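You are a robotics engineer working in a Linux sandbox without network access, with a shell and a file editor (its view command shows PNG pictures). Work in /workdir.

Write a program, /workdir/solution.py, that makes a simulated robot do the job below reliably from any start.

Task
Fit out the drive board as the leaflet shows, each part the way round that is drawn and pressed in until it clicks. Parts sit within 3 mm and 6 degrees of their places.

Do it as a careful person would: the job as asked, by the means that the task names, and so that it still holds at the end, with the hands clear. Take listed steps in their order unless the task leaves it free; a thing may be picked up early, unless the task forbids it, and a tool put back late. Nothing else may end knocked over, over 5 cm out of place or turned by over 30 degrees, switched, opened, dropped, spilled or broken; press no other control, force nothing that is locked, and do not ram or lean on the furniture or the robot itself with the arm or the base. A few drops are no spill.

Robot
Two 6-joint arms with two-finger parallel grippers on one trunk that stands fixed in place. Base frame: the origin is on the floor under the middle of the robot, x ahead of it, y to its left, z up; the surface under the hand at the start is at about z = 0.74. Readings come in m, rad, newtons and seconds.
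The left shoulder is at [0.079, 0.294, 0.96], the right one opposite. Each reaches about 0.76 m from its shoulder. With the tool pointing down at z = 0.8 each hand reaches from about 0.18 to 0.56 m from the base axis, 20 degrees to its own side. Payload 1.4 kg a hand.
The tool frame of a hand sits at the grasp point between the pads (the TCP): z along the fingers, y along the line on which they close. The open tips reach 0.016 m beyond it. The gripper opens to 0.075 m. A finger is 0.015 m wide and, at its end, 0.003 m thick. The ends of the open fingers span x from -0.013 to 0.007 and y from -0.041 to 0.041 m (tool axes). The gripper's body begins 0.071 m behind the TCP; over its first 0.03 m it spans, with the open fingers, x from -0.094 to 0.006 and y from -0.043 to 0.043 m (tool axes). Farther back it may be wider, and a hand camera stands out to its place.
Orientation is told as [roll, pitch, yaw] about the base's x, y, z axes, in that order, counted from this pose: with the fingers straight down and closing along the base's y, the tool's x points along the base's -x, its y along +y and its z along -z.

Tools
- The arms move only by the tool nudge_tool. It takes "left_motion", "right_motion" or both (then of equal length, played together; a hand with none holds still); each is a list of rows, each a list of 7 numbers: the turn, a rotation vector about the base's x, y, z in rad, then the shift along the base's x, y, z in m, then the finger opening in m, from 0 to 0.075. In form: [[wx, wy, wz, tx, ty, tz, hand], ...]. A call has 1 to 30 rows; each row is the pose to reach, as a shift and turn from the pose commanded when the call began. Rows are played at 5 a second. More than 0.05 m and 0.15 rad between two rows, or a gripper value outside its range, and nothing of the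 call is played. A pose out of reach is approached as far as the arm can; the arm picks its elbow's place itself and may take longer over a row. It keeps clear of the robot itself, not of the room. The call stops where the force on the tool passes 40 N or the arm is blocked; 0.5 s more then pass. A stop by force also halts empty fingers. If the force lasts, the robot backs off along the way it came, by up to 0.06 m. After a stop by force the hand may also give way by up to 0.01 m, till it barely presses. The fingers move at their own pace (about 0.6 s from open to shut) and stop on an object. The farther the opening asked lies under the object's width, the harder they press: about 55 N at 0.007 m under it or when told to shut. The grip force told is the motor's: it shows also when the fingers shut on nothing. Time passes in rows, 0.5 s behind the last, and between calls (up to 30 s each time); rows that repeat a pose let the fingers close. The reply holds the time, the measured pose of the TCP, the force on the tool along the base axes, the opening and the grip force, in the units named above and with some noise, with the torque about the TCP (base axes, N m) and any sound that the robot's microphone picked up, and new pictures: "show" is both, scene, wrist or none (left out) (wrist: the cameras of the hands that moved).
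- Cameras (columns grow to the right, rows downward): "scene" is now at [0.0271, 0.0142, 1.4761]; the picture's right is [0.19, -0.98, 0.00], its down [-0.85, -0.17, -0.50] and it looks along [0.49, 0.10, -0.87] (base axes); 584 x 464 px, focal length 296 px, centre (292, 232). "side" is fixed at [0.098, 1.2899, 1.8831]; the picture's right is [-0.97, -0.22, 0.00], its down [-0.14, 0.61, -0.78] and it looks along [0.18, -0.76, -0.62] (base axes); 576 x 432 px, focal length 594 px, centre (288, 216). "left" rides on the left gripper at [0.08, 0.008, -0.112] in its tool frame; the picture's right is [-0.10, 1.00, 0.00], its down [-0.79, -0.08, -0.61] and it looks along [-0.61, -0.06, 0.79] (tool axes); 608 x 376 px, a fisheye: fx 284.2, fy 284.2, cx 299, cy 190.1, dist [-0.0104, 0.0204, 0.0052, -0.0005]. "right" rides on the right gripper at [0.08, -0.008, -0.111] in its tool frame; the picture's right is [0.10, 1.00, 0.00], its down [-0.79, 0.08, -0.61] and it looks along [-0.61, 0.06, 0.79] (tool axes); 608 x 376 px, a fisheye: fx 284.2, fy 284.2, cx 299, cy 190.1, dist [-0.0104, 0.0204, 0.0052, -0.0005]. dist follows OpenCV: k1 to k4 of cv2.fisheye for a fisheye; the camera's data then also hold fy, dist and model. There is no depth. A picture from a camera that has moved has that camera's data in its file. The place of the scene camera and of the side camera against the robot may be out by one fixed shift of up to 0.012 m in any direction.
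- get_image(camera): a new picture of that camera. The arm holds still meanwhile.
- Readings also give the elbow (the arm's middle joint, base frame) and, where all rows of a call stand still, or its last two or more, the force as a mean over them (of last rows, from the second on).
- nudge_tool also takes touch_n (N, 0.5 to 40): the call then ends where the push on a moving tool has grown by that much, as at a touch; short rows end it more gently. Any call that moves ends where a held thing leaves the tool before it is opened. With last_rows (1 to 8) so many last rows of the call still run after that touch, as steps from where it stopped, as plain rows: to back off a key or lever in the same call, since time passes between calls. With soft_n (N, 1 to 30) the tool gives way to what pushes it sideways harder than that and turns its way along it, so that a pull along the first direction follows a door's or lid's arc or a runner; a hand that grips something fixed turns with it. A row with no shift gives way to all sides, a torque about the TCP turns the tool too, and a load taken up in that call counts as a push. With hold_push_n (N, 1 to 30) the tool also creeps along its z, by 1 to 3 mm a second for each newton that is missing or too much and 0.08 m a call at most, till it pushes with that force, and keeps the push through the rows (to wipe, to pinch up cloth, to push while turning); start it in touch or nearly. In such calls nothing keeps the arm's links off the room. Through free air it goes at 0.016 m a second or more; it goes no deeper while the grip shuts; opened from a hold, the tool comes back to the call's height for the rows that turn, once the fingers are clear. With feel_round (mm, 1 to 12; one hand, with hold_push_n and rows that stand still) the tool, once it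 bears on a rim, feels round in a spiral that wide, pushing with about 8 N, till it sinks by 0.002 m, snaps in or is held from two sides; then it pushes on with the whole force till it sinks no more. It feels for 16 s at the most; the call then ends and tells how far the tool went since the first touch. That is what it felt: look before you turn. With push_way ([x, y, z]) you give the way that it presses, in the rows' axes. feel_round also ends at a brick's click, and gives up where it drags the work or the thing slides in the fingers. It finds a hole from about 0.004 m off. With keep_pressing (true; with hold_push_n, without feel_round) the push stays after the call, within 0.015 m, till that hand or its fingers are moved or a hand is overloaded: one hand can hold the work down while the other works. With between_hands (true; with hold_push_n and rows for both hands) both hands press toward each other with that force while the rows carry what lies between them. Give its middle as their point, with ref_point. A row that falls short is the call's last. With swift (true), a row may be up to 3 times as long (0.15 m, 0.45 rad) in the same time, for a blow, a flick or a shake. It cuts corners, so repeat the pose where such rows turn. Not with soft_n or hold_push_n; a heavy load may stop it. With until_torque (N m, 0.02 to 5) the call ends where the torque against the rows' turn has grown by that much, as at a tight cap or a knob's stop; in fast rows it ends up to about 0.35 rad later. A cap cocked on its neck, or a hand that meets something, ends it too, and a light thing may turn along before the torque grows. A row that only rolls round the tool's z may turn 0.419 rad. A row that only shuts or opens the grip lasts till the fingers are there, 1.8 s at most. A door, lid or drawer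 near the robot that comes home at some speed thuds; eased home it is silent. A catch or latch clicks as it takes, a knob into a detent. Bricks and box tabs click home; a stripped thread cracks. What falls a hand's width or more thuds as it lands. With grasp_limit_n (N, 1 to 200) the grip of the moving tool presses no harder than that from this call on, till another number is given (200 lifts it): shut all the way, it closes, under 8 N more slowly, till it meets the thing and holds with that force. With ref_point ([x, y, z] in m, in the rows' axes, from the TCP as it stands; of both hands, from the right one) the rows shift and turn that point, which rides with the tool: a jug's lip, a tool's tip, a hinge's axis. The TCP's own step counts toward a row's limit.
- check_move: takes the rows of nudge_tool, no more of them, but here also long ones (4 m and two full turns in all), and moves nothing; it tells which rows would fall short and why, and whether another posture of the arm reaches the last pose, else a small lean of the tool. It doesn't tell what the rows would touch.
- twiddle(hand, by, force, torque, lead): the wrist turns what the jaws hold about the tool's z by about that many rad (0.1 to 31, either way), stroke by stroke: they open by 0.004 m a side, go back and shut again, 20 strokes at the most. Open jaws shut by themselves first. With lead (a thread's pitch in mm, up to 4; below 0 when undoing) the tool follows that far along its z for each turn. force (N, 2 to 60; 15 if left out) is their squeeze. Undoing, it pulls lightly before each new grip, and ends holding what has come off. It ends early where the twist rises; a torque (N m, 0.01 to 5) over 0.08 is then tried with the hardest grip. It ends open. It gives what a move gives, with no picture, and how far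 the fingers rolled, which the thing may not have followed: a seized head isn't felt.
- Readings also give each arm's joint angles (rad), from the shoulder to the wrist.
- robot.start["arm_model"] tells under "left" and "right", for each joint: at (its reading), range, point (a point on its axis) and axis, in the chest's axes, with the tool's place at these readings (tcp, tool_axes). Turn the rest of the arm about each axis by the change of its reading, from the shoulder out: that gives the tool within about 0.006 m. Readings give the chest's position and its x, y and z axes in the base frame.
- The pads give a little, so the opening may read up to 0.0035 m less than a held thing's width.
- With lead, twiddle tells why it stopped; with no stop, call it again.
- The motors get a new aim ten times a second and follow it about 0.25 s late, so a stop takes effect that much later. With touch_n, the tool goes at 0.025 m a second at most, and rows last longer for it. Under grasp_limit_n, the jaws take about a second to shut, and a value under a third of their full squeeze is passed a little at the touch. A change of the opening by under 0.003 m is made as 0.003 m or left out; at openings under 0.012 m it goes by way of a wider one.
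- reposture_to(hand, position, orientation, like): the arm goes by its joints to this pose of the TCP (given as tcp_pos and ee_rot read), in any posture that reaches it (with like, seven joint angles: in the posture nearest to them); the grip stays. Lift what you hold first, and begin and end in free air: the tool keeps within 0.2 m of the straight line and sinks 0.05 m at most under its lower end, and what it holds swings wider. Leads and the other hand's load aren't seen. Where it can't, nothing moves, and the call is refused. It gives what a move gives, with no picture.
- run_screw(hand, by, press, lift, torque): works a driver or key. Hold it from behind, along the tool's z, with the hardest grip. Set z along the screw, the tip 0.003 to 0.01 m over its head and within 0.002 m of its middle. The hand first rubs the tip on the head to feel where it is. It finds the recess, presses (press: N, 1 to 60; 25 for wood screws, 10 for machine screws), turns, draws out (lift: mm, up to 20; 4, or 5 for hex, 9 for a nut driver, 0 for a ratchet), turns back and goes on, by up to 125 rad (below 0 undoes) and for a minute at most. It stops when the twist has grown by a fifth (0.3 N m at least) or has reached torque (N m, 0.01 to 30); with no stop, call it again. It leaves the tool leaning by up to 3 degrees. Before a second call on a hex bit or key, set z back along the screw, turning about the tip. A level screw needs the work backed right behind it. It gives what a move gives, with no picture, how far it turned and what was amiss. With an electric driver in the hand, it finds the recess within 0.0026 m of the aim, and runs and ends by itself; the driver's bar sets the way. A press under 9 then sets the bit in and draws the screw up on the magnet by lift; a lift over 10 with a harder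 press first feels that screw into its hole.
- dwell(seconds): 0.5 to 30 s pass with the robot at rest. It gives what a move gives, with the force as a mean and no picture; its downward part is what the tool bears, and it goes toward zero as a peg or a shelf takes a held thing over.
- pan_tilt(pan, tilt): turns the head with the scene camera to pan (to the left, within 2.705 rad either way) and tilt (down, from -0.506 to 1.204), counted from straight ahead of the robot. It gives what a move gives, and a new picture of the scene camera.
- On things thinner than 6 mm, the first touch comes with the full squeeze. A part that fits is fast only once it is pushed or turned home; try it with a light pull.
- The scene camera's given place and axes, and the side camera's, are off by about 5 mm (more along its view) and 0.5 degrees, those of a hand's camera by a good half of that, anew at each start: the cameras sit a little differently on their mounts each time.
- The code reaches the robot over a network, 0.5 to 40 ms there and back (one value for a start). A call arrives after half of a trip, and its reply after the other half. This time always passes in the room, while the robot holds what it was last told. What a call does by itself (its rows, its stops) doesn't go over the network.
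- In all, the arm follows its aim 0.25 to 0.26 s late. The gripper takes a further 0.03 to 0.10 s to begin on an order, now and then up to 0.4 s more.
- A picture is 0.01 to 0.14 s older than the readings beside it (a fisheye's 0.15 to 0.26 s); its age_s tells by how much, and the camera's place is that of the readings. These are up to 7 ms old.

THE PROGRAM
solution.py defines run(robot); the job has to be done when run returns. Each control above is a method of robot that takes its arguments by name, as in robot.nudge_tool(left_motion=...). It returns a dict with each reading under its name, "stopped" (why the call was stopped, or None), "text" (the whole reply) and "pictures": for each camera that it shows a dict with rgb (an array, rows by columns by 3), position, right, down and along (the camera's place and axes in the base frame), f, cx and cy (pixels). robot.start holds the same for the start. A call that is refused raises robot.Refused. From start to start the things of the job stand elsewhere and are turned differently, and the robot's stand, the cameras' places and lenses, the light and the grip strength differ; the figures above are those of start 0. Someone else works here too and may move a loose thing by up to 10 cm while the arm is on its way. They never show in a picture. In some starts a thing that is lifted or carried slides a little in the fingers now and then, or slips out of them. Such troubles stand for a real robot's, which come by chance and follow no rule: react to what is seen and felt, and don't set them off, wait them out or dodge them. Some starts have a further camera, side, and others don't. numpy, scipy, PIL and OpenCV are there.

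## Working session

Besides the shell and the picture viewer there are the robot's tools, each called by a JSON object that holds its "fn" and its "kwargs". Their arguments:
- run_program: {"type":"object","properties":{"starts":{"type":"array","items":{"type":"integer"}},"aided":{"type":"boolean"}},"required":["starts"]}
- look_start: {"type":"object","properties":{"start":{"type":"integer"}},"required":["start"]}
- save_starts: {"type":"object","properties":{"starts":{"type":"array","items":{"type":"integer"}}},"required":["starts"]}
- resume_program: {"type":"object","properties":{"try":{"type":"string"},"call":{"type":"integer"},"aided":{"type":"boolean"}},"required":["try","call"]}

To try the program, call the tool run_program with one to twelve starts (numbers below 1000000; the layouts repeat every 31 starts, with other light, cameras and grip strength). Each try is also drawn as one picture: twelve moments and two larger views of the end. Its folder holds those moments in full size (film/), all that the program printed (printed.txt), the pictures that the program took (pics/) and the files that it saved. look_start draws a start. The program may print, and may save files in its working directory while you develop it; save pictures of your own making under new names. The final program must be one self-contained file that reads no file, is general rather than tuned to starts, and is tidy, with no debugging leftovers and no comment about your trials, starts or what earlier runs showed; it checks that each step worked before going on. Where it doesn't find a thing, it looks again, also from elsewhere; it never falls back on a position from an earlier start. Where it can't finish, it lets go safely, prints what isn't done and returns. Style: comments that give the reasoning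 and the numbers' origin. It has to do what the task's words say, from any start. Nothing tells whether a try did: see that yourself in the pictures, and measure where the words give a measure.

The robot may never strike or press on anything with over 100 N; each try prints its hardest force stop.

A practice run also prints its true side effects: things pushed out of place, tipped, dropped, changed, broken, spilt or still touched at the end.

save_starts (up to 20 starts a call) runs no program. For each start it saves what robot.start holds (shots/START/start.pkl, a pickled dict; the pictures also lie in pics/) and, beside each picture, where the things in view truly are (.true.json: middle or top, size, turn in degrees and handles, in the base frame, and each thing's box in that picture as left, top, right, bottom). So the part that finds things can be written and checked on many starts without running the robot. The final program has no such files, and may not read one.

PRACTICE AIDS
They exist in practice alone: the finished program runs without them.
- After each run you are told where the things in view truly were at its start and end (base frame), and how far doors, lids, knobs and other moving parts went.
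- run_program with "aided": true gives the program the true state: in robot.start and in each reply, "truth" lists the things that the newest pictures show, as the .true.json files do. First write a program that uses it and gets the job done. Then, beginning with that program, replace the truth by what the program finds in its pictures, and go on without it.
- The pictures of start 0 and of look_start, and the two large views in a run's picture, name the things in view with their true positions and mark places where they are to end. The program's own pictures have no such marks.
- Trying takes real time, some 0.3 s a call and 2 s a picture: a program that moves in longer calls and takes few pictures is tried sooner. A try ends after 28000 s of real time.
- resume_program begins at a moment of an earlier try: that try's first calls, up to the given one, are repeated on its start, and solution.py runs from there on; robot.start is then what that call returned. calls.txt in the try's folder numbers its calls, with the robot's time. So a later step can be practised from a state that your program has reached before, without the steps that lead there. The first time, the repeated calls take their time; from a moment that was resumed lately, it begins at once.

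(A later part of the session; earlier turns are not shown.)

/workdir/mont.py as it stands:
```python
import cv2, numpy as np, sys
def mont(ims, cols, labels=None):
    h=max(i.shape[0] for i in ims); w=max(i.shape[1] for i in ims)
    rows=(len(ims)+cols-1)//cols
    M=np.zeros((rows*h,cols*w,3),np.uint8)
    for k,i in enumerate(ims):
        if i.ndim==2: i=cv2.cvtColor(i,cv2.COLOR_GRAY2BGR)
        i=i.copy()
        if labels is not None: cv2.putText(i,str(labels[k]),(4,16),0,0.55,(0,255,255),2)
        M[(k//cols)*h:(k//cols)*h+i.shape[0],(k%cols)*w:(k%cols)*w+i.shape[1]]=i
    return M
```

```bash
cd /workdir && ls && ls src && wc -l src/*.py dev.py kin0.py fit*.py t3.py && cat src/a_geometry.py src/b_shapes.py src/c_models.py
```

```text
board.pkl
board2.pkl
dev.py
ex1.py
ex2.py
ex3.py
fitboard.py
fitfing.py
fitparts.py
kin0.py
lg.py
mont.py
pics
runs
sfm.pkl
sfm.py
shots
solution.py
src
start0
sweep.py
t1.py
t2.py
t3.py
t4.py
truths.py
v
a_geometry.py
b_shapes.py
c_models.py
d_vision.py
   62 src/a_geometry.py
   79 src/b_shapes.py
   26 src/c_models.py
  164 src/d_vision.py
   34 dev.py
   75 kin0.py
   55 fitboard.py
   23 fitfing.py
   68 fitparts.py
   34 t3.py
  620 total
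import itertools

import cv2
import numpy as np
from scipy.optimize import least_squares
from scipy.spatial import ConvexHull
from scipy.spatial.transform import Rotation

MM = 0.001
DEG = np.pi / 180
EX, EY, EZ = np.eye(3)

# ---------------------------------------------------------------- geometry


def turn(vector):
    return cv2.Rodrigues(np.asarray(vector, float))[0]


def turn_vector(R):
    return Rotation.from_matrix(R[:3, :3]).as_rotvec()


def pose(R=None, p=(0, 0, 0)):
    T = np.eye(4)
    if R is not None:
        T[:3, :3] = R
    T[:3, 3] = p
    return T


def inverse(T):
    return pose(T[:3, :3].T, -T[:3, :3].T @ T[:3, 3])


def carry(T, points):
    return np.asarray(points, float) @ T[:3, :3].T + T[:3, 3]


def shifted(T, by):
    return pose(T[:3, :3], T[:3, 3] + by)


def twisted(T, twist):
    """T turned by twist[:3] about its own origin and shifted by twist[3:], both in the outer frame."""
    return pose(turn(twist[:3]) @ T[:3, :3], T[:3, 3] + twist[3:])


def twist_between(A, B):
    return np.r_[turn_vector(B[:3, :3] @ A[:3, :3].T), B[:3, 3] - A[:3, 3]]


def gap(A, B):
    """Distance (m) and angle (rad) between two poses."""
    twist = twist_between(A, B)
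    return np.linalg.norm(twist[3:]), np.linalg.norm(twist[:3])


def unit(v):
    return v / (np.linalg.norm(v, axis=-1, keepdims=True) + 1e-12)


# ---------------------------------------------------------------- shapes made of convex solids

# Typical colours (RGB) of upward faces under a light that shows the bench mat as MAT.
COLOURS = dict(
    mat=(128, 158, 132), pcb=(40, 105, 55), black=(30, 30, 28), grey=(68, 64, 62), steel=(165, 162, 150),
    white=(215, 210, 190), red=(170, 48, 42), purple=(88, 50, 135), yellow=(220, 180, 40), green=(45, 155, 60),
    blue=(55, 105, 200), orange=(225, 95, 35), gold=(170, 130, 45), navy=(25, 40, 75), pink=(205, 125, 130),
    socket=(40, 125, 50), finger=(48, 47, 44), wire=(120, 25, 20))
MATERIALS = list(COLOURS)
PALETTE = np.array(list(COLOURS.values()), float)


class Solid:
    """The convex hull of some points (mm), with its face planes and its sharp edges (m)."""

    def __init__(self, points, material, edges=True):
        self.points = np.asarray(points, float) * MM
        self.material = MATERIALS.index(material)
        equations = ConvexHull(self.points).equations
        self.planes = equations[np.unique(equations.round(5) + 0.0, axis=0, return_index=True)[1]]
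        self.centre = self.points.mean(0)
        self.radius = np.linalg.norm(self.points - self.centre, axis=1).max()
        on = np.abs(self.points @ self.planes[:, :3].T + self.planes[:, 3]) < 1e-7
        pairs = itertools.combinations(range(len(self.points)), 2)
        self.edges = [(i, j) for i, j in pairs if edges and (on[i] & on[j]).sum() >= 2]


def box(xs, ys, zs, material, edges=True):
    """A box from its ranges in mm; a single number stands for that width about zero."""
    spans = [(-s / 2, s / 2) if np.isscalar(s) else s for s in (xs, ys, zs)]
    return Solid(list(itertools.product(*spans)), material, edges)


def about(middle, width):
    return middle - width / 2, middle + width / 2


class Shape:
    """A rigid set of solids, with points spread along their edges for fitting to pictures."""

    def __init__(self, solids, spacing=1.5):
        self.solids = solids
        self.corners = np.vstack([s.points for s in solids])
        self.centres = np.array([s.centre for s in solids])
        self.radii = np.array([s.radius for s in solids])
        rows = [np.zeros((0, 7))]
        for k, s in enumerate(solids):
            for i, j in s.edges:
                a, b = s.points[i], s.points[j]
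                n = int(min(np.linalg.norm(b - a) / (spacing * MM), 60))
                f = (np.arange(n)[:, None] + 1) / (n + 1)
                rows.append(np.c_[a + f * (b - a), np.tile(unit(b - a), (n, 1)), np.full(n, k)])
        rows = np.vstack(rows)
        self.edge_points, self.edge_ways, self.edge_solid = rows[:, :3], rows[:, 3:6], rows[:, 6].astype(int)


def cast(scene, origin, rays):
    """First hits of unit rays on a list of (shape, pose): depth, thing, solid, material and face normal."""
    n = len(rays)
    depth, normal = np.full(n, np.inf), np.zeros((n, 3))
    thing, solid, material = np.full((3, n), -1)
    for number, (shape, T) in enumerate(scene):
        o, d = (origin - T[:3, 3]) @ T[:3, :3], rays @ T[:3, :3]
        to = shape.centres - o
        reach = np.sqrt(np.maximum((to ** 2).sum(1) - shape.radii ** 2, 0))
        near = to @ d.T >= np.where(reach > 0, reach, -np.inf)[:, None]
        for k in np.flatnonzero(near.any(1)):
            s, idx = shape.solids[k], np.flatnonzero(near[k])
            rate = s.planes[:, :3] @ d[idx].T + 1e-15
            t = -(s.planes[:, :3] @ o + s.planes[:, 3])[:, None] / rate
            enter = np.where(rate < 0, t, -np.inf)
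            first = enter.max(0)
            hit = (first < np.where(rate > 0, t, np.inf).min(0)) & (first > 0) & (first < depth[idx])
            idx = idx[hit]
            depth[idx], thing[idx], solid[idx], material[idx] = first[hit], number, k, s.material
            normal[idx] = s.planes[enter[:, hit].argmax(0), :3] @ T[:3, :3].T
    return depth, thing, solid, material, normal


# ---------------------------------------------------------------- the things of the job


def finger_solids(side, rings):
    """A finger with its pad in the plane y = 0, from rings of (z, thickness, front x, back x) in mm."""
    corners = [[(x, side * y, z) for x in (front, back) for y in (0, thick)] for z, thick, front, back in rings]
    return [Solid(a + b, "finger") for a, b in zip(corners, corners[1:])]


# The fingers as the hand's own camera sees their outline.
SEEN_RINGS = [(16, 1.8, 6.5, -6.9), (-12, 6.8, 6.5, -27.3), (-50, 22.7, 6.5, -49.9)]
SEEN_FINGERS = {side: Shape(finger_solids(side, SEEN_RINGS)
                            + [box((-94, 6.5), sorted((0, 25 * side)), (-100, -50.01), "finger", edges=False)])
                for side in (1, -1)}
SEEN_PALM = Shape([box((-94, 6.5), 86, (-100, -62), "finger", edges=False)])


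def seen_hand(T, opening):
    return [(SEEN_FINGERS[side], T @ pose(p=EY * side * opening / 2)) for side in (1, -1)] + [(SEEN_PALM, T)]


def both_fingers(opening):
    return Shape([Solid(s.points / MM + EY * side * opening / 2 / MM, "finger", bool(s.edges))
                  for side in (1, -1) for s in SEEN_FINGERS[side].solids] + SEEN_PALM.solids)
```

```bash
cd /workdir && cat src/d_vision.py dev.py
```

```text
# ---------------------------------------------------------------- pictures and fitting


def tone(rgb):
    """Log colour as (lightness, red-green, blue-green). Lightness counts less, since shade changes it."""
    c = np.log(np.maximum(rgb, 0) + 14.0)
    return np.stack([0.2 * c.sum(-1), c[..., 0] - c[..., 1], c[..., 2] - c[..., 1]], -1)


class View:
    """One picture with its lens and the camera's pose in the world."""

    def __init__(self, picture, T=None, gain=(1, 1, 1)):
        self.raw = np.asarray(picture["rgb"], np.float32)
        self.rgb = self.raw * np.float32(gain)
        self.f = np.array([picture["f"], picture.get("fy", picture["f"])])
        self.c = np.array([picture["cx"], picture["cy"]]) - 0.5
        self.k = picture.get("dist")
        self.told = pose(np.c_[picture["right"], picture["down"], picture["along"]], picture["position"])
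        self.told[:3, :3] = Rotation.from_matrix(self.told[:3, :3]).as_matrix()
        self.T = self.told if T is None else T
        self.hand = []  # the gripper's own shapes, in the camera's frame

    def bend(self, angle):
        a, k = angle ** 2, self.k
        return angle * (1 + a * (k[0] + a * (k[1] + a * (k[2] + a * k[3]))))

    def pixels(self, points):
        """Pixels of points that are given in the camera's frame."""
        if self.k is None:
            return self.c + self.f * points[..., :2] / np.maximum(points[..., 2:], 1e-6)
        r = np.hypot(points[..., :1], points[..., 1:2]) + 1e-12
        return self.c + self.f * points[..., :2] / r * self.bend(np.arctan2(r, points[..., 2:]))

    def project(self, points):
        return self.pixels((np.asarray(points, float) - self.T[:3, 3]) @ self.T[:3, :3])

    def rays(self, uv):
        xy = (np.reshape(uv, (-1, 2)) - self.c) / self.f
        if self.k is None:
            return unit(np.c_[xy, np.ones(len(xy))]) @ self.T[:3, :3].T
        r = np.linalg.norm(xy, axis=1, keepdims=True) + 1e-12
        table = np.linspace(0, 1.5, 600)
        angle = np.interp(r, self.bend(table), table)
        return np.c_[xy / r * np.sin(angle), np.cos(angle)] @ self.T[:3, :3].T

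    def on_plane(self, uv, z):
        d = self.rays(uv)
        return self.T[:3, 3] + d * ((z - self.T[2, 3]) / np.minimum(d[:, 2:], -1e-3))

    def shows(self, uv, margin=3):
        """Whether pixels lie in the picture and, for a fisheye, in its lit circle (1.03 focal lengths)."""
        size = np.array(self.rgb.shape[1::-1])
        inside = ((uv > margin) & (uv < size - 1 - margin)).all(-1)
        return inside if self.k is None else inside & (np.linalg.norm(uv - self.c, axis=-1) < 1.03 * self.f[0] - margin)

    def sample(self, uv, image=None):
        flat = np.float32(uv).reshape(-1, 2)
        count = len(flat)
        flat = np.vstack([flat, np.zeros((256 - count % 256, 2), np.float32)]).reshape(-1, 256, 2)
        out = cv2.remap(self.rgb if image is None else image, flat, None, cv2.INTER_CUBIC)
        return out.reshape(flat.shape[0] * 256, -1)[:count].reshape(*np.shape(uv)[:-1], -1)

    def with_hand(self, scene):
        return list(scene) + [(shape, self.T @ T) for shape, T in self.hand]


def painted(material, normal):
    """Expected colour of faces: light comes from above, so upright faces show about 0.6 of a top's brightness."""
    return PALETTE[material] * (0.62 + 0.38 * np.clip(normal[..., 2:], -0.3, 1))


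class Edges:
    """Where a shape's visible edges may lie in a picture: a few candidates on the normal of each edge point."""

    def __init__(self, view, shape, T, others, reach):
        self.view = view
        points, ways = carry(T, shape.edge_points), shape.edge_ways @ T[:3, :3].T
        uv = view.project(points)
        along = view.project(points + 0.2 * MM * ways) - uv
        keep = np.flatnonzero(view.shows(uv, 4) & (np.linalg.norm(along, axis=1) > 0.03))
        uv, across = uv[keep], unit(along[keep])[:, ::-1] * [1, -1]
        # Rays to both sides tell what an edge parts. Edges with another within 1.6 px blur into it and are left out.
        probes = uv[:, None] + across[:, None] * np.array([-1.6, -0.15, 0.15, 1.6])[:, None]
        hits = cast(view.with_hand([(shape, T)] + list(others)), view.T[:3, 3], view.rays(probes))
        depth, thing, solid, material, normal = (h.reshape(len(keep), 4, *h.shape[1:]) for h in hits)
        alike = (material[:, 1:] == material[:, :-1]) & (np.abs(np.diff(normal, axis=1)).sum(-1) < 0.3)
        distance = np.linalg.norm(points[keep] - view.T[:3, 3], axis=1)[:, None]
        own = (thing == 0) & (solid == shape.edge_solid[keep, None]) & (np.abs(depth - distance) < 0.012 * distance)
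        hidden = (depth[:, 1:3] < 0.988 * distance).any(1)
        good = alike[:, 0] & alike[:, 2] & ~alike[:, 1] & own[:, 1:3].any(1) & ~hidden
        self.index = keep[good]
        self.points, self.uv, self.across = shape.edge_points[self.index], uv[good], across[good]
        material, normal = material[good, 1:3], normal[good, 1:3]
        self.crease = material[:, 0] == material[:, 1]
        self.offset, self.worth = self.search(material, tone(painted(material, normal)), reach)

    def search(self, material, expected, reach, most=3):
        if not len(self.uv):
            return np.zeros((2, 0, most))
        s = np.arange(-reach - 2, reach + 2.1, 0.5)
        line = self.uv[:, None] + self.across[:, None] * s[:, None]
        side = self.across[:, None, ::-1] * [0.8, -0.8]
        profile = self.view.sample(np.stack([line - side, line, line + side])).mean(0)
        step = np.linalg.norm(profile[:, 5:-3] - profile[:, 3:-5], axis=-1)
        low = np.linalg.norm(profile[:, 4:-4] - profile[:, 2:-6], axis=-1)
        high = np.linalg.norm(profile[:, 6:-2] - profile[:, 4:-4], axis=-1)
        peak = (step >= low) & (step > high)
        offset = s[4:-4] + 0.25 * (low - high) / np.minimum(low + high - 2 * step, -1e-6) * peak
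        # An edge counts by its contrast and by how much more each side looks like its own face than the other side does.
        sides = tone(np.stack([profile[:, 1:-7], profile[:, 7:-1]]))
        miss = np.linalg.norm(sides[:, None] - expected.transpose(1, 0, 2)[None, :, :, None], axis=-1)
        known = (material >= 0).T[:, :, None]
        better = (known[0] * (miss[1, 0] - miss[0, 0]) + known[1] * (miss[0, 1] - miss[1, 1])) / known.sum(0)
        worst = np.maximum(known[0] * miss[0, 0], known[1] * miss[1, 1])
        order = np.where(self.crease[:, None], 0.4, 1 / (1 + np.exp(-np.clip(better / 0.05, -20, 20))))
        worth = peak * step ** 2 / (step ** 2 + 14 ** 2) * order / (1 + (worst / 0.6) ** 4)
        best = np.argsort(-worth / (1 + (offset / (reach + 1)) ** 2), axis=1)[:, :most]
        return np.take_along_axis(offset, best, 1), np.take_along_axis(worth, best, 1)

    def travel(self, T):
        """How far (px) the edge points have moved along their normals with the shape at pose T."""
        return ((self.view.project(carry(T, self.points)) - self.uv) * self.across).sum(1)

    def match(self, T, spread):
        """For each edge point the way (px) to its likeliest candidate, and that candidate's weight."""
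        miss = self.offset - self.travel(T)[:, None]
        weight = self.worth / (1 + (miss / spread) ** 2) ** 2
        best = weight.argmax(1)[:, None]
        return np.take_along_axis(miss, best, 1)[:, 0], np.take_along_axis(weight, best, 1)[:, 0]


class Fit:
    """A fitted pose, the share of visible edge points that found their edge, their number, and the pose's information."""

    def __init__(self, T, share, count, information):
        self.T, self.share, self.count, self.information = T, share, count, information


def stiffness(turns, shifts, R=np.eye(3)):
    """Information matrix of a pose that is known to these deviations (degrees, mm) along the axes of R."""
    frame = np.kron(np.eye(2), R[:3, :3])
    deviation = np.r_[np.broadcast_to(turns, 3) * DEG, np.broadcast_to(shifts, 3) * MM]
    return frame @ np.diag(deviation ** -2.0) @ frame.T


def fit_edges(views, shape, T, prior, others=(), reaches=(6, 3), anchor=None):
    """Move a shape till its edges lie on those in the pictures; the prior holds it toward the anchor."""
    anchor = T if anchor is None else anchor
    for reach in reaches:
        found = [Edges(view, shape, T, others, reach) for view in views]
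        slopes = [np.stack([e.travel(twisted(T, 1e-4 * d)) for d in np.eye(6)], 1) / 1e-4 for e in found]
        J = np.vstack(slopes)
        for spread in np.geomspace(reach, 0.7, 8):
            miss, weight = np.hstack([e.match(T, spread) for e in found])
            # Neighbouring points share their errors, so each is taken as good to about a pixel only.
            information = J.T @ (J * weight[:, None])
            step = np.linalg.solve(information + prior, J.T @ (weight * miss) + prior @ twist_between(T, anchor))
            T = twisted(T, step)
    weight = np.hstack([e.match(T, 1.0)[1] for e in found])
    sharp = ~np.hstack([e.crease for e in found])
    return Fit(T, weight[sharp].sum() / max(sharp.sum(), 8), int(sharp.sum()), information)


import os
os.environ['OMP_NUM_THREADS']=os.environ['OPENBLAS_NUM_THREADS']='1'
import glob,pickle,time,sys
for _f in sorted(glob.glob('/workdir/src/*.py')): exec(compile(open(_f).read(),_f,'exec'))
from mont import mont
np.set_printoptions(precision=2,suppress=True,linewidth=200)
def load(n,name='log.pkl'): return pickle.load(open(glob.glob(f'/workdir/runs/{n:03d}_*/{name}')[0],'rb'))
def pic(d): return list(d['pictures'].values())[0]
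def overlay(view,items,others=(),f=3,box=None,pad=14,gamma=.75):
    im=(255*(np.clip(view.rgb,0,255)/255)**gamma).astype(np.uint8)[...,::-1]
    Es=[Edges(view,s,T,others,2) for s,T in items]
    if box is None:
        uv=np.vstack([view.project(carry(T,s.corners)) for s,T in items]); box=(*(uv.min(0)-pad),*(uv.max(0)+pad))
    x0,y0,x1,y1=[int(v) for v in np.clip(box,0,[im.shape[1]-8,im.shape[0]-8,im.shape[1],im.shape[0]])]
    x1=max(x1,x0+8); y1=max(y1,y0+8)
    if f>20: f=f/max(x1-x0,y1-y0)
    im=cv2.resize(np.ascontiguousarray(im[y0:y1,x0:x1]),None,fx=f,fy=f,interpolation=cv2.INTER_CUBIC)
    for E,(s,T) in zip(Es,items):
        if not len(E.uv): continue
        w=E.match(T,1.)[1]
        for u,a in zip(E.uv,w):
            q=((u-[x0,y0]+.5)*f-.5)
            cv2.circle(im,(int(q[0]*8),int(q[1]*8)),8,(255,255,0) if a>.3 else (255,0,255),-1,cv2.LINE_AA,3)
    return im
R0=np.diag([-1.,1,-1])
def tool(d,h): return pose(Rotation.from_euler('xyz',d[h+'_ee_rot']).as_matrix()@R0,d[h+'_tcp_pos'])
def start(s): return pickle.load(open(f'/workdir/shots/{s}/start.pkl','rb'))
MOUNT0={'left':pose(Rotation.from_matrix([[-0.0975, -0.7867, -0.6096], [0.9952, -0.077, -0.0599], [0.0002, -0.6125, 0.7905]]).as_matrix(),[.0801,.00785,-.1111]),'right':pose(Rotation.from_matrix([[0.0974, -0.7868, -0.6095], [0.9952, 0.0771, 0.0595], [0.0002, -0.6124, 0.7905]]).as_matrix(),[.0801,-.00785,-.1107])}
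def mount_of(ds,h):
    vs=[View(d['pictures'][h],MOUNT0[h]) for d in ds]
    f=fit_edges(vs,both_fingers(.075),np.eye(4),stiffness(.05,3),(),(12,6,3))
    return inverse(f.T)@MOUNT0[h]
def hview(d,h,M,T=None):
    v=View(d['pictures'][h],T); v.hand=seen_hand(inverse(M),d[h+'_width']); return v
```

```bash
cd /workdir && cat kin0.py lg.py t3.py fitboard.py fitparts.py truths.py mont.py
```

```text
import numpy as np, cv2, pickle, time
from scipy.spatial.transform import Rotation as Rot
R_DOWN=np.diag([-1.,1.,-1.])
def rotv(v): return cv2.Rodrigues(np.asarray(v,float))[0]
def logr(R): return Rot.from_matrix(R).as_rotvec()
def rx(a): return rotv([a,0,0])
def ry(a): return rotv([0,a,0])
def rz(a): return rotv([0,0,a])
def rpy2R(e): return rz(e[2])@ry(e[1])@rx(e[0])@R_DOWN
def R2rpy(R): return Rot.from_matrix(R@R_DOWN.T).as_euler('xyz')
def pose(R,p):
    T=np.eye(4); T[:3,:3]=R; T[:3,3]=p; return T
def inv(T): return pose(T[:3,:3].T,-T[:3,:3].T@T[:3,3])
def campose(p): return pose(np.array([p['right'],p['down'],p['along']]).T,p['position'])
def rays(p,uv):
    uv=np.asarray(uv,float).reshape(-1,2)
    x=(uv[:,0]-p['cx'])/p['f']; y=(uv[:,1]-p['cy'])/p.get('fy',p['f'])
    if 'dist' in p:
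        rd=np.hypot(x,y)+1e-12; k=p['dist']; t=rd.copy()
        for _ in range(8):
            t2=t*t; t=t-(t*(1+t2*(k[0]+t2*(k[1]+t2*(k[2]+t2*k[3]))))-rd)/(1+t2*(3*k[0]+t2*(5*k[1]+t2*(7*k[2]+9*t2*k[3]))))
        return np.c_[x/rd*np.sin(t),y/rd*np.sin(t),np.cos(t)]
    d=np.c_[x,y,np.ones_like(x)]; return d/np.linalg.norm(d,axis=1)[:,None]
def projc(p,X):
    X=np.asarray(X,float)
    if 'dist' in p:
        r=np.hypot(X[...,0],X[...,1])+1e-12; t=np.arctan2(r,X[...,2]); k=p['dist']; t2=t*t
        s=t*(1+t2*(k[0]+t2*(k[1]+t2*(k[2]+t2*k[3]))))/r
    else: s=1/np.maximum(X[...,2],1e-6)
    return np.stack([p['cx']+p['f']*X[...,0]*s,p['cy']+p.get('fy',p['f'])*X[...,1]*s],-1)
def proj(p,X,T=None):
    T=campose(p) if T is None else T
    return projc(p,(np.asarray(X,float)-T[:3,3])@T[:3,:3])
def onplane(p,uv,z,T=None):
    T=campose(p) if T is None else T
    d=rays(p,uv)@T[:3,:3].T
    return T[:3,3]+d*((z-T[2,3])/d[:,2])[:,None]
def fk(m,q):
    T=np.eye(4); pts=[]
    for i in range(7):
        a=np.array(m['axis'][i],float); 
        pts.append((T@np.r_[m['point'][i],1])[:3]+[0,0,.96])
        if not a.any(): continue
        R=rotv(a/np.linalg.norm(a)*(q[i]-m['at'][i])); c=np.array(m['point'][i])
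        T=T@pose(R,c-R@c)
    T=T@pose(np.array(m['tool_axes']).T,m['tcp']); T[2,3]+=.96
    return T,np.array(pts)
SIDE={'left':1,'right':-1}
QLO=np.array([-2.583,-1.535,0,0.035,-1.535,0.035,-2.059]); QHI=np.array([3.019,2.059,0,3.054,1.535,3.106,2.059])
def ik(h,T):
    s=SIDE[h]; W=T[:3,:3]@[-.044,0,-.1663]+T[:3,3]-[.06,.3*s,.96]
    phi=np.arctan2(W[1],W[0]); M=rz(-phi)@T[:3,:3]@R_DOWN
    c=np.arcsin(np.clip(-M[1,2],-1,1)); b=np.arctan2(M[0,2],M[2,2]); d=np.arctan2(M[1,0],M[1,1])
    r=np.hypot(W[0],W[1])-.02+.074*np.sin(b); z=W[2]+.074*np.cos(b); L=np.hypot(r,z); l1,l2=.264,np.hypot(.245,.06)
    if L>l1+l2: return None
    e=np.arccos(np.clip((L*L-l1*l1-l2*l2)/(2*l1*l2),-1,1))
    q2=np.arctan2(r,z)-np.arctan2(l2*np.sin(e),l1+l2*np.cos(e)); q4=e+np.arctan2(.06,.245)
    q=np.array([-s*phi,q2,0,q4,b+np.pi-q2-q4,np.pi/2+s*c,s*d])
    return q if (q>=QLO).all() and (q<=QHI).all() else None
def toolR(yaw,tilt): return rz(yaw)@ry(-tilt)@R_DOWN
class Arm:
    def __init__(s,robot,h):
        s.r,s.h=robot,h; s.cmd=s.read(robot.start); s.w=robot.start[h+'_width']; s.w=min(s.w,.075)
    def read(s,d): return pose(rpy2R(d[s.h+'_ee_rot']),d[s.h+'_tcp_pos'])
    def go(s,T,w=None,step=.04,hold=0,**k):
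        if w is not None: s.w=w
        dv=logr(T[:3,:3]@s.cmd[:3,:3].T); dp=T[:3,3]-s.cmd[:3,3]
        n=int(max(1,np.ceil(np.linalg.norm(dv)/.13),np.ceil(np.linalg.norm(dp)/step)))
        n=min(n,30-hold)
        rows=[[*map(float,dv*f),*map(float,dp*f),s.w] for f in list(np.arange(1,n+1)/n)+[1]*hold]
        d=s.r.nudge_tool(**{s.h+'_motion':rows},**k); s.cmd=T.copy(); s.last=d
        if d['stopped']: print('STOP',d['stopped'])
        return d
    def jump(s,T):
        d=s.r.reposture_to(hand=s.h,position=[float(a) for a in T[:3,3]],orientation=[float(a) for a in R2rpy(T[:3,:3])],like=[float(a) for a in ik(s.h,T)]); s.cmd=T.copy(); s.last=d; return d
from kin0 import *; from mont import *
import glob
def load(n): return pickle.load(open(glob.glob(f'runs/{n:03d}_*/log.pkl')[0],'rb'))
def pic(d): return list(d['pictures'].values())[0]
def bgr(d): return cv2.cvtColor(pic(d)['rgb'],cv2.COLOR_RGB2BGR)
def zoom(im,x,y,w,h,f): return cv2.resize(np.ascontiguousarray(im[max(0,y):y+h,max(0,x):x+w]),None,fx=f,fy=f,interpolation=cv2.INTER_CUBIC)
def ortho(d,T,x0,x1,y0,y1,z,res=.0005):
    xs=np.arange(x1,x0,-res); ys=np.arange(y1,y0,-res)
    X=np.stack([xs[:,None]+0*ys,ys[None]+0*xs[:,None],np.full((len(xs),len(ys)),z)],-1)
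    u=proj(pic(d),X,T).astype(np.float32)
    return cv2.remap(bgr(d),u[...,0],u[...,1],cv2.INTER_CUBIC)
from dev import *
import kin0
log=load(6); p,C,M=pickle.load(open('board2.pkl','rb'))
def chain(h,q):
    s=1 if h=='left' else -1
    T=pose(turn(-s*q[0]*EZ),[.06,.3*s,.96]); F=[T]
    for p_,v in (([.02,0,0],q[1]*EY),([0,0,.264],(q[3]-np.pi/2)*EY),([.245,0,.06],(q[4]-np.pi/2)*EY),([0,0,-.074],s*(q[5]-np.pi/2)*EX),([0,0,0],s*q[6]*EZ)):
        T=T@pose(turn(v),p_); F.append(T)
    return F,T@pose(R0,[-.044,0,-.1663])
def torques(h,q):
    s=1 if h=='left' else -1
    F,T=chain(h,q); ax=[-s*EZ,EY,EY,EY,s*EX,s*EZ]
    com=[(0,[0,0,0]),(1.24,[0,0,.13]),(.85,[.12,0,.055]),(.46,[0.02,0,-.05]),(.35,[0,0,-.03]),(.6,[0,0,-.085])]
    return np.array([sum(np.cross(carry(F[k],com[k][1])-F[j][:3,3],-9.81*com[k][0]*EZ)@(F[j][:3,:3]@ax[j]) for k in range(j,6)) for j in range(6)])
V=list(C)
Q={i:np.array(kin0.ik(log[i][1]['hand'],View(pic(log[i][1])).T@inverse(MOUNT0[log[i][1]['hand']]))) for i in V}
print(np.abs(np.array([Q[i]-log[i][1][log[i][1]['hand']+'_joint angles'] for i in V])).mean(0)*1000)
TQ={i:torques(log[i][1]['hand'],Q[i]) for i in V}
J=[0,1,3,4,5,6]
for name,sig in dict(off=[.05,1e-7,1e-7,1e-7],offsag=[.05,.01,1e-7,1e-7],offsagbase=[.05,.01,.003,1e-7],all=[.05,.01,.003,.01]).items():
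    def f(x,show=False):
        B=pose(turn(x[3]*EZ),[.4522,.0091,.765]+x[:3]); r=[]
        for i in V:
            h=log[i][1]['hand']; a=x[4:].reshape(2,-1)[int(h=='right')]
            q=Q[i].copy(); q[J]+=a[:6]+a[6:12]*TQ[i]+a[18:24]*np.tanh(TQ[i]/.1)
            T=shifted(chain(h,q)[1],a[12:15])@M[h]@pose(turn(a[15:18]))
            Tc=B@C[i]; P=pose(p=[0,0,.14])
            r.append(twist_between(T@P,Tc@P)/np.r_[[.1*DEG]*3,[.3*MM]*3])
        if show: return np.array(r)*[.1,.1,.1,.3,.3,.3]
        S=np.r_[[sig[0]]*6,[sig[1]]*6,[sig[2]]*3,[.005]*3,[sig[3]]*6]
        return np.r_[np.ravel(r),(x[4:].reshape(2,-1)/S).ravel()]
    s=least_squares(f,np.zeros(52),loss='soft_l1',x_scale='jac',max_nfev=15); r=f(s.x,True)
    print(name,'rms',np.sqrt((r**2).mean(0)),'board',s.x[:4]*1000); print(s.x[4:].reshape(2,-1)*1000)
print(r)
from dev import *
P0=dict(bx=92,by=125,dx=18,ra=14.2,pa=11.2,sx=8.5,sl=28.5,ss=20,sh=5,fx=-54,fl=33,fw=11.5,fh=12.5,f1=104,f3=48,r1=-2,r2=-50,rl=32,rw=31,rh=12,jy=-100,jx=-54,jl=22,jw=14,jh=10,jil=17,jiw=9,cx=74,cy=0,cl=62,cw=9,ch=9.5,lx=-81,ll=10.5,lw=21,rim=3,rimz=3,fsl=28,fsw=1.5,rsy=7,rsl=26,dy=0,ro=0,po=0,csl=57,csw=2.5)
def board(p):
    g=type('P',(),p); S=[box(2*g.bx,2*g.by,(-1.6,0),'pcb'),box(2*(g.bx+g.rim),2*(g.by+g.rim),(-22,-g.rimz),'steel')]
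    for k,y in enumerate((100,60,20,-20,-60,-100)):
        a,o=(g.ra,g.ro) if k<3 else (g.pa,g.po)
        S+=[box(about(g.dx+a,g.sx),about(y+g.dy,g.sl),(0,g.sh),'black'),box(about(g.dx-a,g.sx),about(y+g.dy+o,g.ss),(0,g.sh),'black')]
    for y,c in zip((g.f1,(g.f1+g.f3)/2,g.f3),('yellow','green','blue')):
        S+=[box(about(g.fx,g.fl),about(y,g.fw),(0,g.fh),'grey'),box(about(g.lx,g.ll),about(y,g.lw),(-1,.05),c)]
    for y in (g.r1,g.r2): S+=[box(about(g.fx,g.rl),about(y,g.rw),(0,g.rh),'grey')]
    S+=[box(about(g.jx,g.jl),about(g.jy,g.jw),(0,g.jh),'socket'),box(about(g.jx,g.jil),about(g.jy,g.jiw),(1,g.jh+.05),'black')]
    S+=[box(about(g.cx,g.cw),about(g.cy,g.cl),(0,g.ch),'white')]
    return S
def refine(make,p,views,Ts,free,prior,others=lambda i:(),reach=3,shared=False,spacing=2,sig=3):
    """one joint Gauss-Newton round on dims + poses"""
    S=make(p); sh=Shape(S,spacing)
    Es=[Edges(v,sh,T,others(i),reach) for i,(v,T) in enumerate(zip(views,Ts))]
    D=[]
    for k in free:
        q=dict(p); q[k]+=.01; S2=make(q); rows=[]
        for s,s2 in zip(S,S2):
            for i,j in s.edges:
                n=int(min(np.linalg.norm(s.points[j]-s.points[i])/(spacing*MM),60)); f=(np.arange(n)[:,None]+1)/(n+1)
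                rows.append(s2.points[i]+f*(s2.points[j]-s2.points[i]))
        D.append(np.vstack(rows)-sh.edge_points)
    nf=len(free); x=np.zeros(nf+6*len(Ts)); Js=[]
    for i,(E,T) in enumerate(zip(Es,Ts)):
        Jp=np.stack([((E.view.project(carry(T,E.points+d[E.index]))-E.uv)*E.across).sum(1)/.01 for d in D],1)
        Jt=np.stack([E.travel(twisted(T,1e-5*d)) for d in np.eye(6)],1)/1e-5
        Js.append((np.hstack([Jp,Jt]),np.r_[np.arange(nf),nf+6*i+np.arange(6)]))
    for sp in np.geomspace(reach,.6,8):
        H=np.zeros((len(x),len(x))); H[:nf,:nf]=np.eye(nf)/sig**2
        for i in range(len(Ts)): H[nf+6*i:nf+6*i+6,nf+6*i:nf+6*i+6]=prior
        b=np.zeros(len(x)); ws=[]
        for E,(J,ix) in zip(Es,Js):
            m=E.offset-(J@x[ix])[:,None]; w=E.worth/(1+(m/sp)**2)**2; k=w.argmax(1); r=np.arange(len(k)); w=w[r,k]; ws.append(w.mean())
            H[np.ix_(ix,ix)]+=J.T@(J*w[:,None]); b[ix]+=J.T@(w*E.offset[r,k])
        x=np.linalg.solve(H,b)
    p=dict(p); sd=np.sqrt(np.diag(np.linalg.inv(H))[:nf])
    for k,v in zip(free,x): p[k]+=v
    return p,[twisted(T,x[nf+6*i:nf+6*i+6]) for i,T in enumerate(Ts)],np.mean(ws),dict(zip(free,sd))
if __name__=='__main__':
    log=load(6); T,P,obs=pickle.load(open('sfm.pkl','rb'))
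    V=[i for i in T if sum(o[0]==i for o in obs)>=6]
    views=[]
    for i in V:
        C=T[i].copy(); C[:3,3]=(C[:3,3]-[.4522,.0091,.765])/1.012; views.append(View(pic(log[i][1]),C))
    p=dict(P0); Ts=[np.eye(4)]*len(V)
    free=[k for k in p if k not in('dx','dy','fsl','fsw','rsy','rsl','csl','csw')]
    for reach in (3,3,2,2):
        p,Ts,w,sd=refine(board,p,views,Ts,free,stiffness(1,1),reach=reach); print(w)
    print({k:(round(float(p[k]),2),round(float(sd[k]),2)) for k in free})
    sh=Shape(board(p),2)
    cv2.imwrite('v/a.png',mont([overlay(views[k],[(sh,Ts[k])],f=900) for k in (4,10,13,17)],2))
    pickle.dump((p,{i:inverse(t)@v.T for i,t,v in zip(V,Ts,views)}),open('board.pkl','wb'))
from fitboard import *
def driver(col,sink):
    def make(p):
        g=type('P',(),p)
        S=[box(g.L,g.W,(g.z0,g.z1),col),box(about(g.sx,g.sl),about(g.sy,g.sw),(g.z1,g.z1+.05),'white'),box(about(g.hx,g.hl),g.hw,(g.z1,g.H),sink),
           box(about(g.a,g.pw),g.pl,(0,g.z0),'black'),box(about(-g.a,g.pw),g.ps,(0,g.z0),'black')]
        return S
    return make
def fuse(col):
    def make(p):
        g=type('P',(),p)
        return [box(g.L,g.W,(g.z0,g.z1),col),box(g.L2,g.W2,(g.z1,g.H),col)]+[box(about(s*g.a,g.bw),g.bt,(0,g.z0),'steel') for s in(1,-1)]
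    return make
def relay(p):
    g=type('P',(),p)
    return [box(g.L,g.W,(g.z0,g.H),'grey'),box(g.sl,g.sw,(g.H,g.H+.05),'steel')]+[box(about(s*g.a,g.bw),about(t*g.b,.8),(0,g.z0),'gold') for s in(1,-1) for t in(1,-1)]
def jumper(p):
    g=type('P',(),p)
    return [box(g.L,g.W,(g.z0,g.z1),'orange'),box(about(g.nx,g.nl),about(g.ny,g.nw),(0,g.z0),'orange')]
def card(p):
    g=type('P',(),p)
    return [box(g.t,g.L,(g.z0,g.H),'navy'),box((-g.cf,-g.t/2),about(g.cy,g.cl),(g.c0,g.c1),'steel'),box((g.t/2,g.bf),about(g.by,g.bl),(g.b0,g.b1),'black')]
def stand(p):
    g=type('P',(),p)
    return [box(g.W,g.L,(0,g.h),'pink'),box(about(g.bx,g.bw),about(g.by,g.bl),(g.h,g.H),'pink')]
def holder(p):
    g=type('P',(),p)
    return [box(g.L,g.W,(0,g.h),'pink')]+[box(about(x,g.bw),g.bl,(g.h,g.H),'pink') for x in(g.x1,g.x2,g.x3)]+[box(about(g.x4,g.jw),g.jl,(g.h,g.jH),'pink')]
LIE=turn(EX*np.pi/2)
def up(x,y,yaw,z=0): return pose(turn(EZ*(yaw+90)*DEG),[x,y,.74+z])
def lie(x,y,yaw,zc,h): return pose(turn(EZ*yaw*DEG)@LIE,[x,y,.74+zc*MM])@pose(p=[0,0,-h/2*MM])
SPEC={
'red':(driver('red','black'),dict(L=40,W=30,z0=8,z1=9.6,sx=16.5,sy=0,sl=4,sw=23,hx=0,hl=21,hw=20,H=31,a=14,pw=5,pl=24,ps=16),['L','W','a'],[up(.361,.279,66),up(.294,-.097,-51),up(.386,-.187,168)]),
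'purple':(driver('purple','steel'),dict(L=34,W=30,z0=8,z1=9.6,sx=13.5,sy=0,sl=4,sw=23,hx=0,hl=20,hw=20,H=26,a=11,pw=5,pl=24,ps=16),['L','W','a'],[up(.304,.175,-60),up(.277,.255,93),up(.297,-.024,-96)]),
'green':(fuse('green'),dict(L=29,W=9,z0=12,z1=30.5,L2=30,W2=10,H=34,a=8,bw=8,bt=1),['H','bt'],[(.243,.17,5,34)]),
'relay':(relay,dict(L=28,W=28,z0=10,H=36,sl=22,sw=5,a=8,bw=6.3,b=7),['H','L'],[(.284,.078,14,36),(.32,-.247,14,36)]),
'jumper':(jumper,dict(L=22,W=14,z0=9,z1=27,nx=0,ny=0,nl=16,nw=8),['L'],[(.556,.271,7,34)]),
'card':(card,dict(t=1.6,L=80,z0=8,H=56,cf=8,cy=0,cl=46,c0=22,c1=53,bf=3.5,by=0,bl=46,b0=22,b1=53),['L','H'],[up(.460,-.191,-110,.008)]),
'stand':(stand,dict(W=44,L=84,h=4,bx=0,bw=10,by=-6,bl=64,H=16),['L','W'],[up(.46,-.191,-110)]),
'holder':(holder,dict(L=184,W=48,h=4,bw=13,bl=34,H=20,x1=-69,x2=-23,x3=23,x4=69,jw=13,jl=21,jH=14),['L','W'],[up(.445,.215,-90)]),
}
if __name__=='__main__':
    import kin0
    log=load(6); bp,C,M=pickle.load(open('board2.pkl','rb'))
    exec(open('t3.py').read().split("for name,sig")[0].split("open('board2.pkl','rb'))")[1])
    A={'left':np.array([1.07,8.25,-1.78,41.55,14.11,3.28,0,.54,.66,4.48,11.27,0,7.34,1.9,3.01,-5.15,-1.12,-4.93,0,7.75,-1.65,2.55,2.19,0])/1000,'right':np.array([3.48,.99,-1.46,2.18,-5.41,-2.83,0,.35,.06,4.73,14.13,0,-.95,-2.29,-1.36,2.18,-.28,-6.33,0,.93,-1.36,3.4,1.55,0])/1000}
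    views=[]
    for t,d in log[:78]:
        h=d['hand']; a=A[h]; q=kin0.ik(h,View(pic(d)).T@inverse(MOUNT0[h])); tq=torques(h,q); q[J]+=a[:6]+a[6:12]*tq+a[18:24]*np.tanh(tq/.1)
        T=shifted(chain(h,q)[1],a[12:15]+[.001,-.001,.003])@M[h]@pose(turn(a[15:18])); views.append(hview(d,h,M[h],T))
    ims=[]; res={}
    for name in sys.argv[1:]:
        make,p,fixed,places=SPEC[name]; sh=Shape(make(p),1.); vs=[];Ts=[];who=[]
        for n,T in enumerate(places):
            c=T[:3,3] if not isinstance(T,tuple) else np.r_[T[:2],.745]
            near=[v for v in views if np.linalg.norm(v.T[:3,3]-c)<(.21 if name not in ("card","stand","holder") else .27) and v.shows(v.project(c),15) and v.project(c)[1]<230]
            if isinstance(T,tuple):
                T=max([lie(*T[:2],y,*T[2:]) for y in range(0,360,15)],key=lambda T:sum(fit_edges([v],sh,T,stiffness((.5,.5,5),3),(),(8,3)).share for v in near[:4]))
            for v in near:
                f=max([fit_edges([v],sh,shifted(T,s),stiffness((.5,.5,3),(4,4,2)),(),(8,4)) for s in np.array([[0,0,0],[1,1,0],[1,-1,0],[-1,1,0],[-1,-1,0]])*.003],key=lambda f:f.share)
                if f.share>.35 and f.count>30: vs.append(v); Ts.append(f.T); who.append(n)
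        free=[k for k in p if k not in fixed]
        for reach in (4,4,3,3,2,2):
            p,Ts,w,sd=refine(make,p,vs,Ts,free,stiffness(1,2),reach=reach,spacing=1.,sig=2)
        print(name,len(vs),round(w,2),' '.join(f'{k}={p[k]:.2f}({sd[k]:.2f})' for k in free))
        print('   z',np.round([(carry(T,Shape(make(p)).corners)[:,2].min()-.74)*1000 for T in Ts],1))
        sh=Shape(make(p),1.); ims+=[overlay(vs[k],[(sh,Ts[k])],f=300,pad=6) for k in np.argsort([np.linalg.norm(v.T[:3,3]-T[:3,3]) for v,T in zip(vs,Ts)])[[0,1,2,3,4,5] if len(vs)>5 else [0]*6]]
    cv2.imwrite('v/a.png',mont(ims,6))
import json,glob,pickle,numpy as np
def truth(s):
    T={}
    for f in glob.glob(f'shots/{s}/pics/*.true.json'):
        for t in json.load(open(f))['things']:
            T[(t['name'],tuple(t.get('centre',t.get('top',[0]))))]=t
    return list(T.values())
import cv2, numpy as np, sys
def mont(ims, cols, labels=None):
    h=max(i.shape[0] for i in ims); w=max(i.shape[1] for i in ims)
    rows=(len(ims)+cols-1)//cols
    M=np.zeros((rows*h,cols*w,3),np.uint8)
    for k,i in enumerate(ims):
        if i.ndim==2: i=cv2.cvtColor(i,cv2.COLOR_GRAY2BGR)
        i=i.copy()
        if labels is not None: cv2.putText(i,str(labels[k]),(4,16),0,0.55,(0,255,255),2)
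        M[(k//cols)*h:(k//cols)*h+i.shape[0],(k%cols)*w:(k%cols)*w+i.shape[1]]=i
    return M
```

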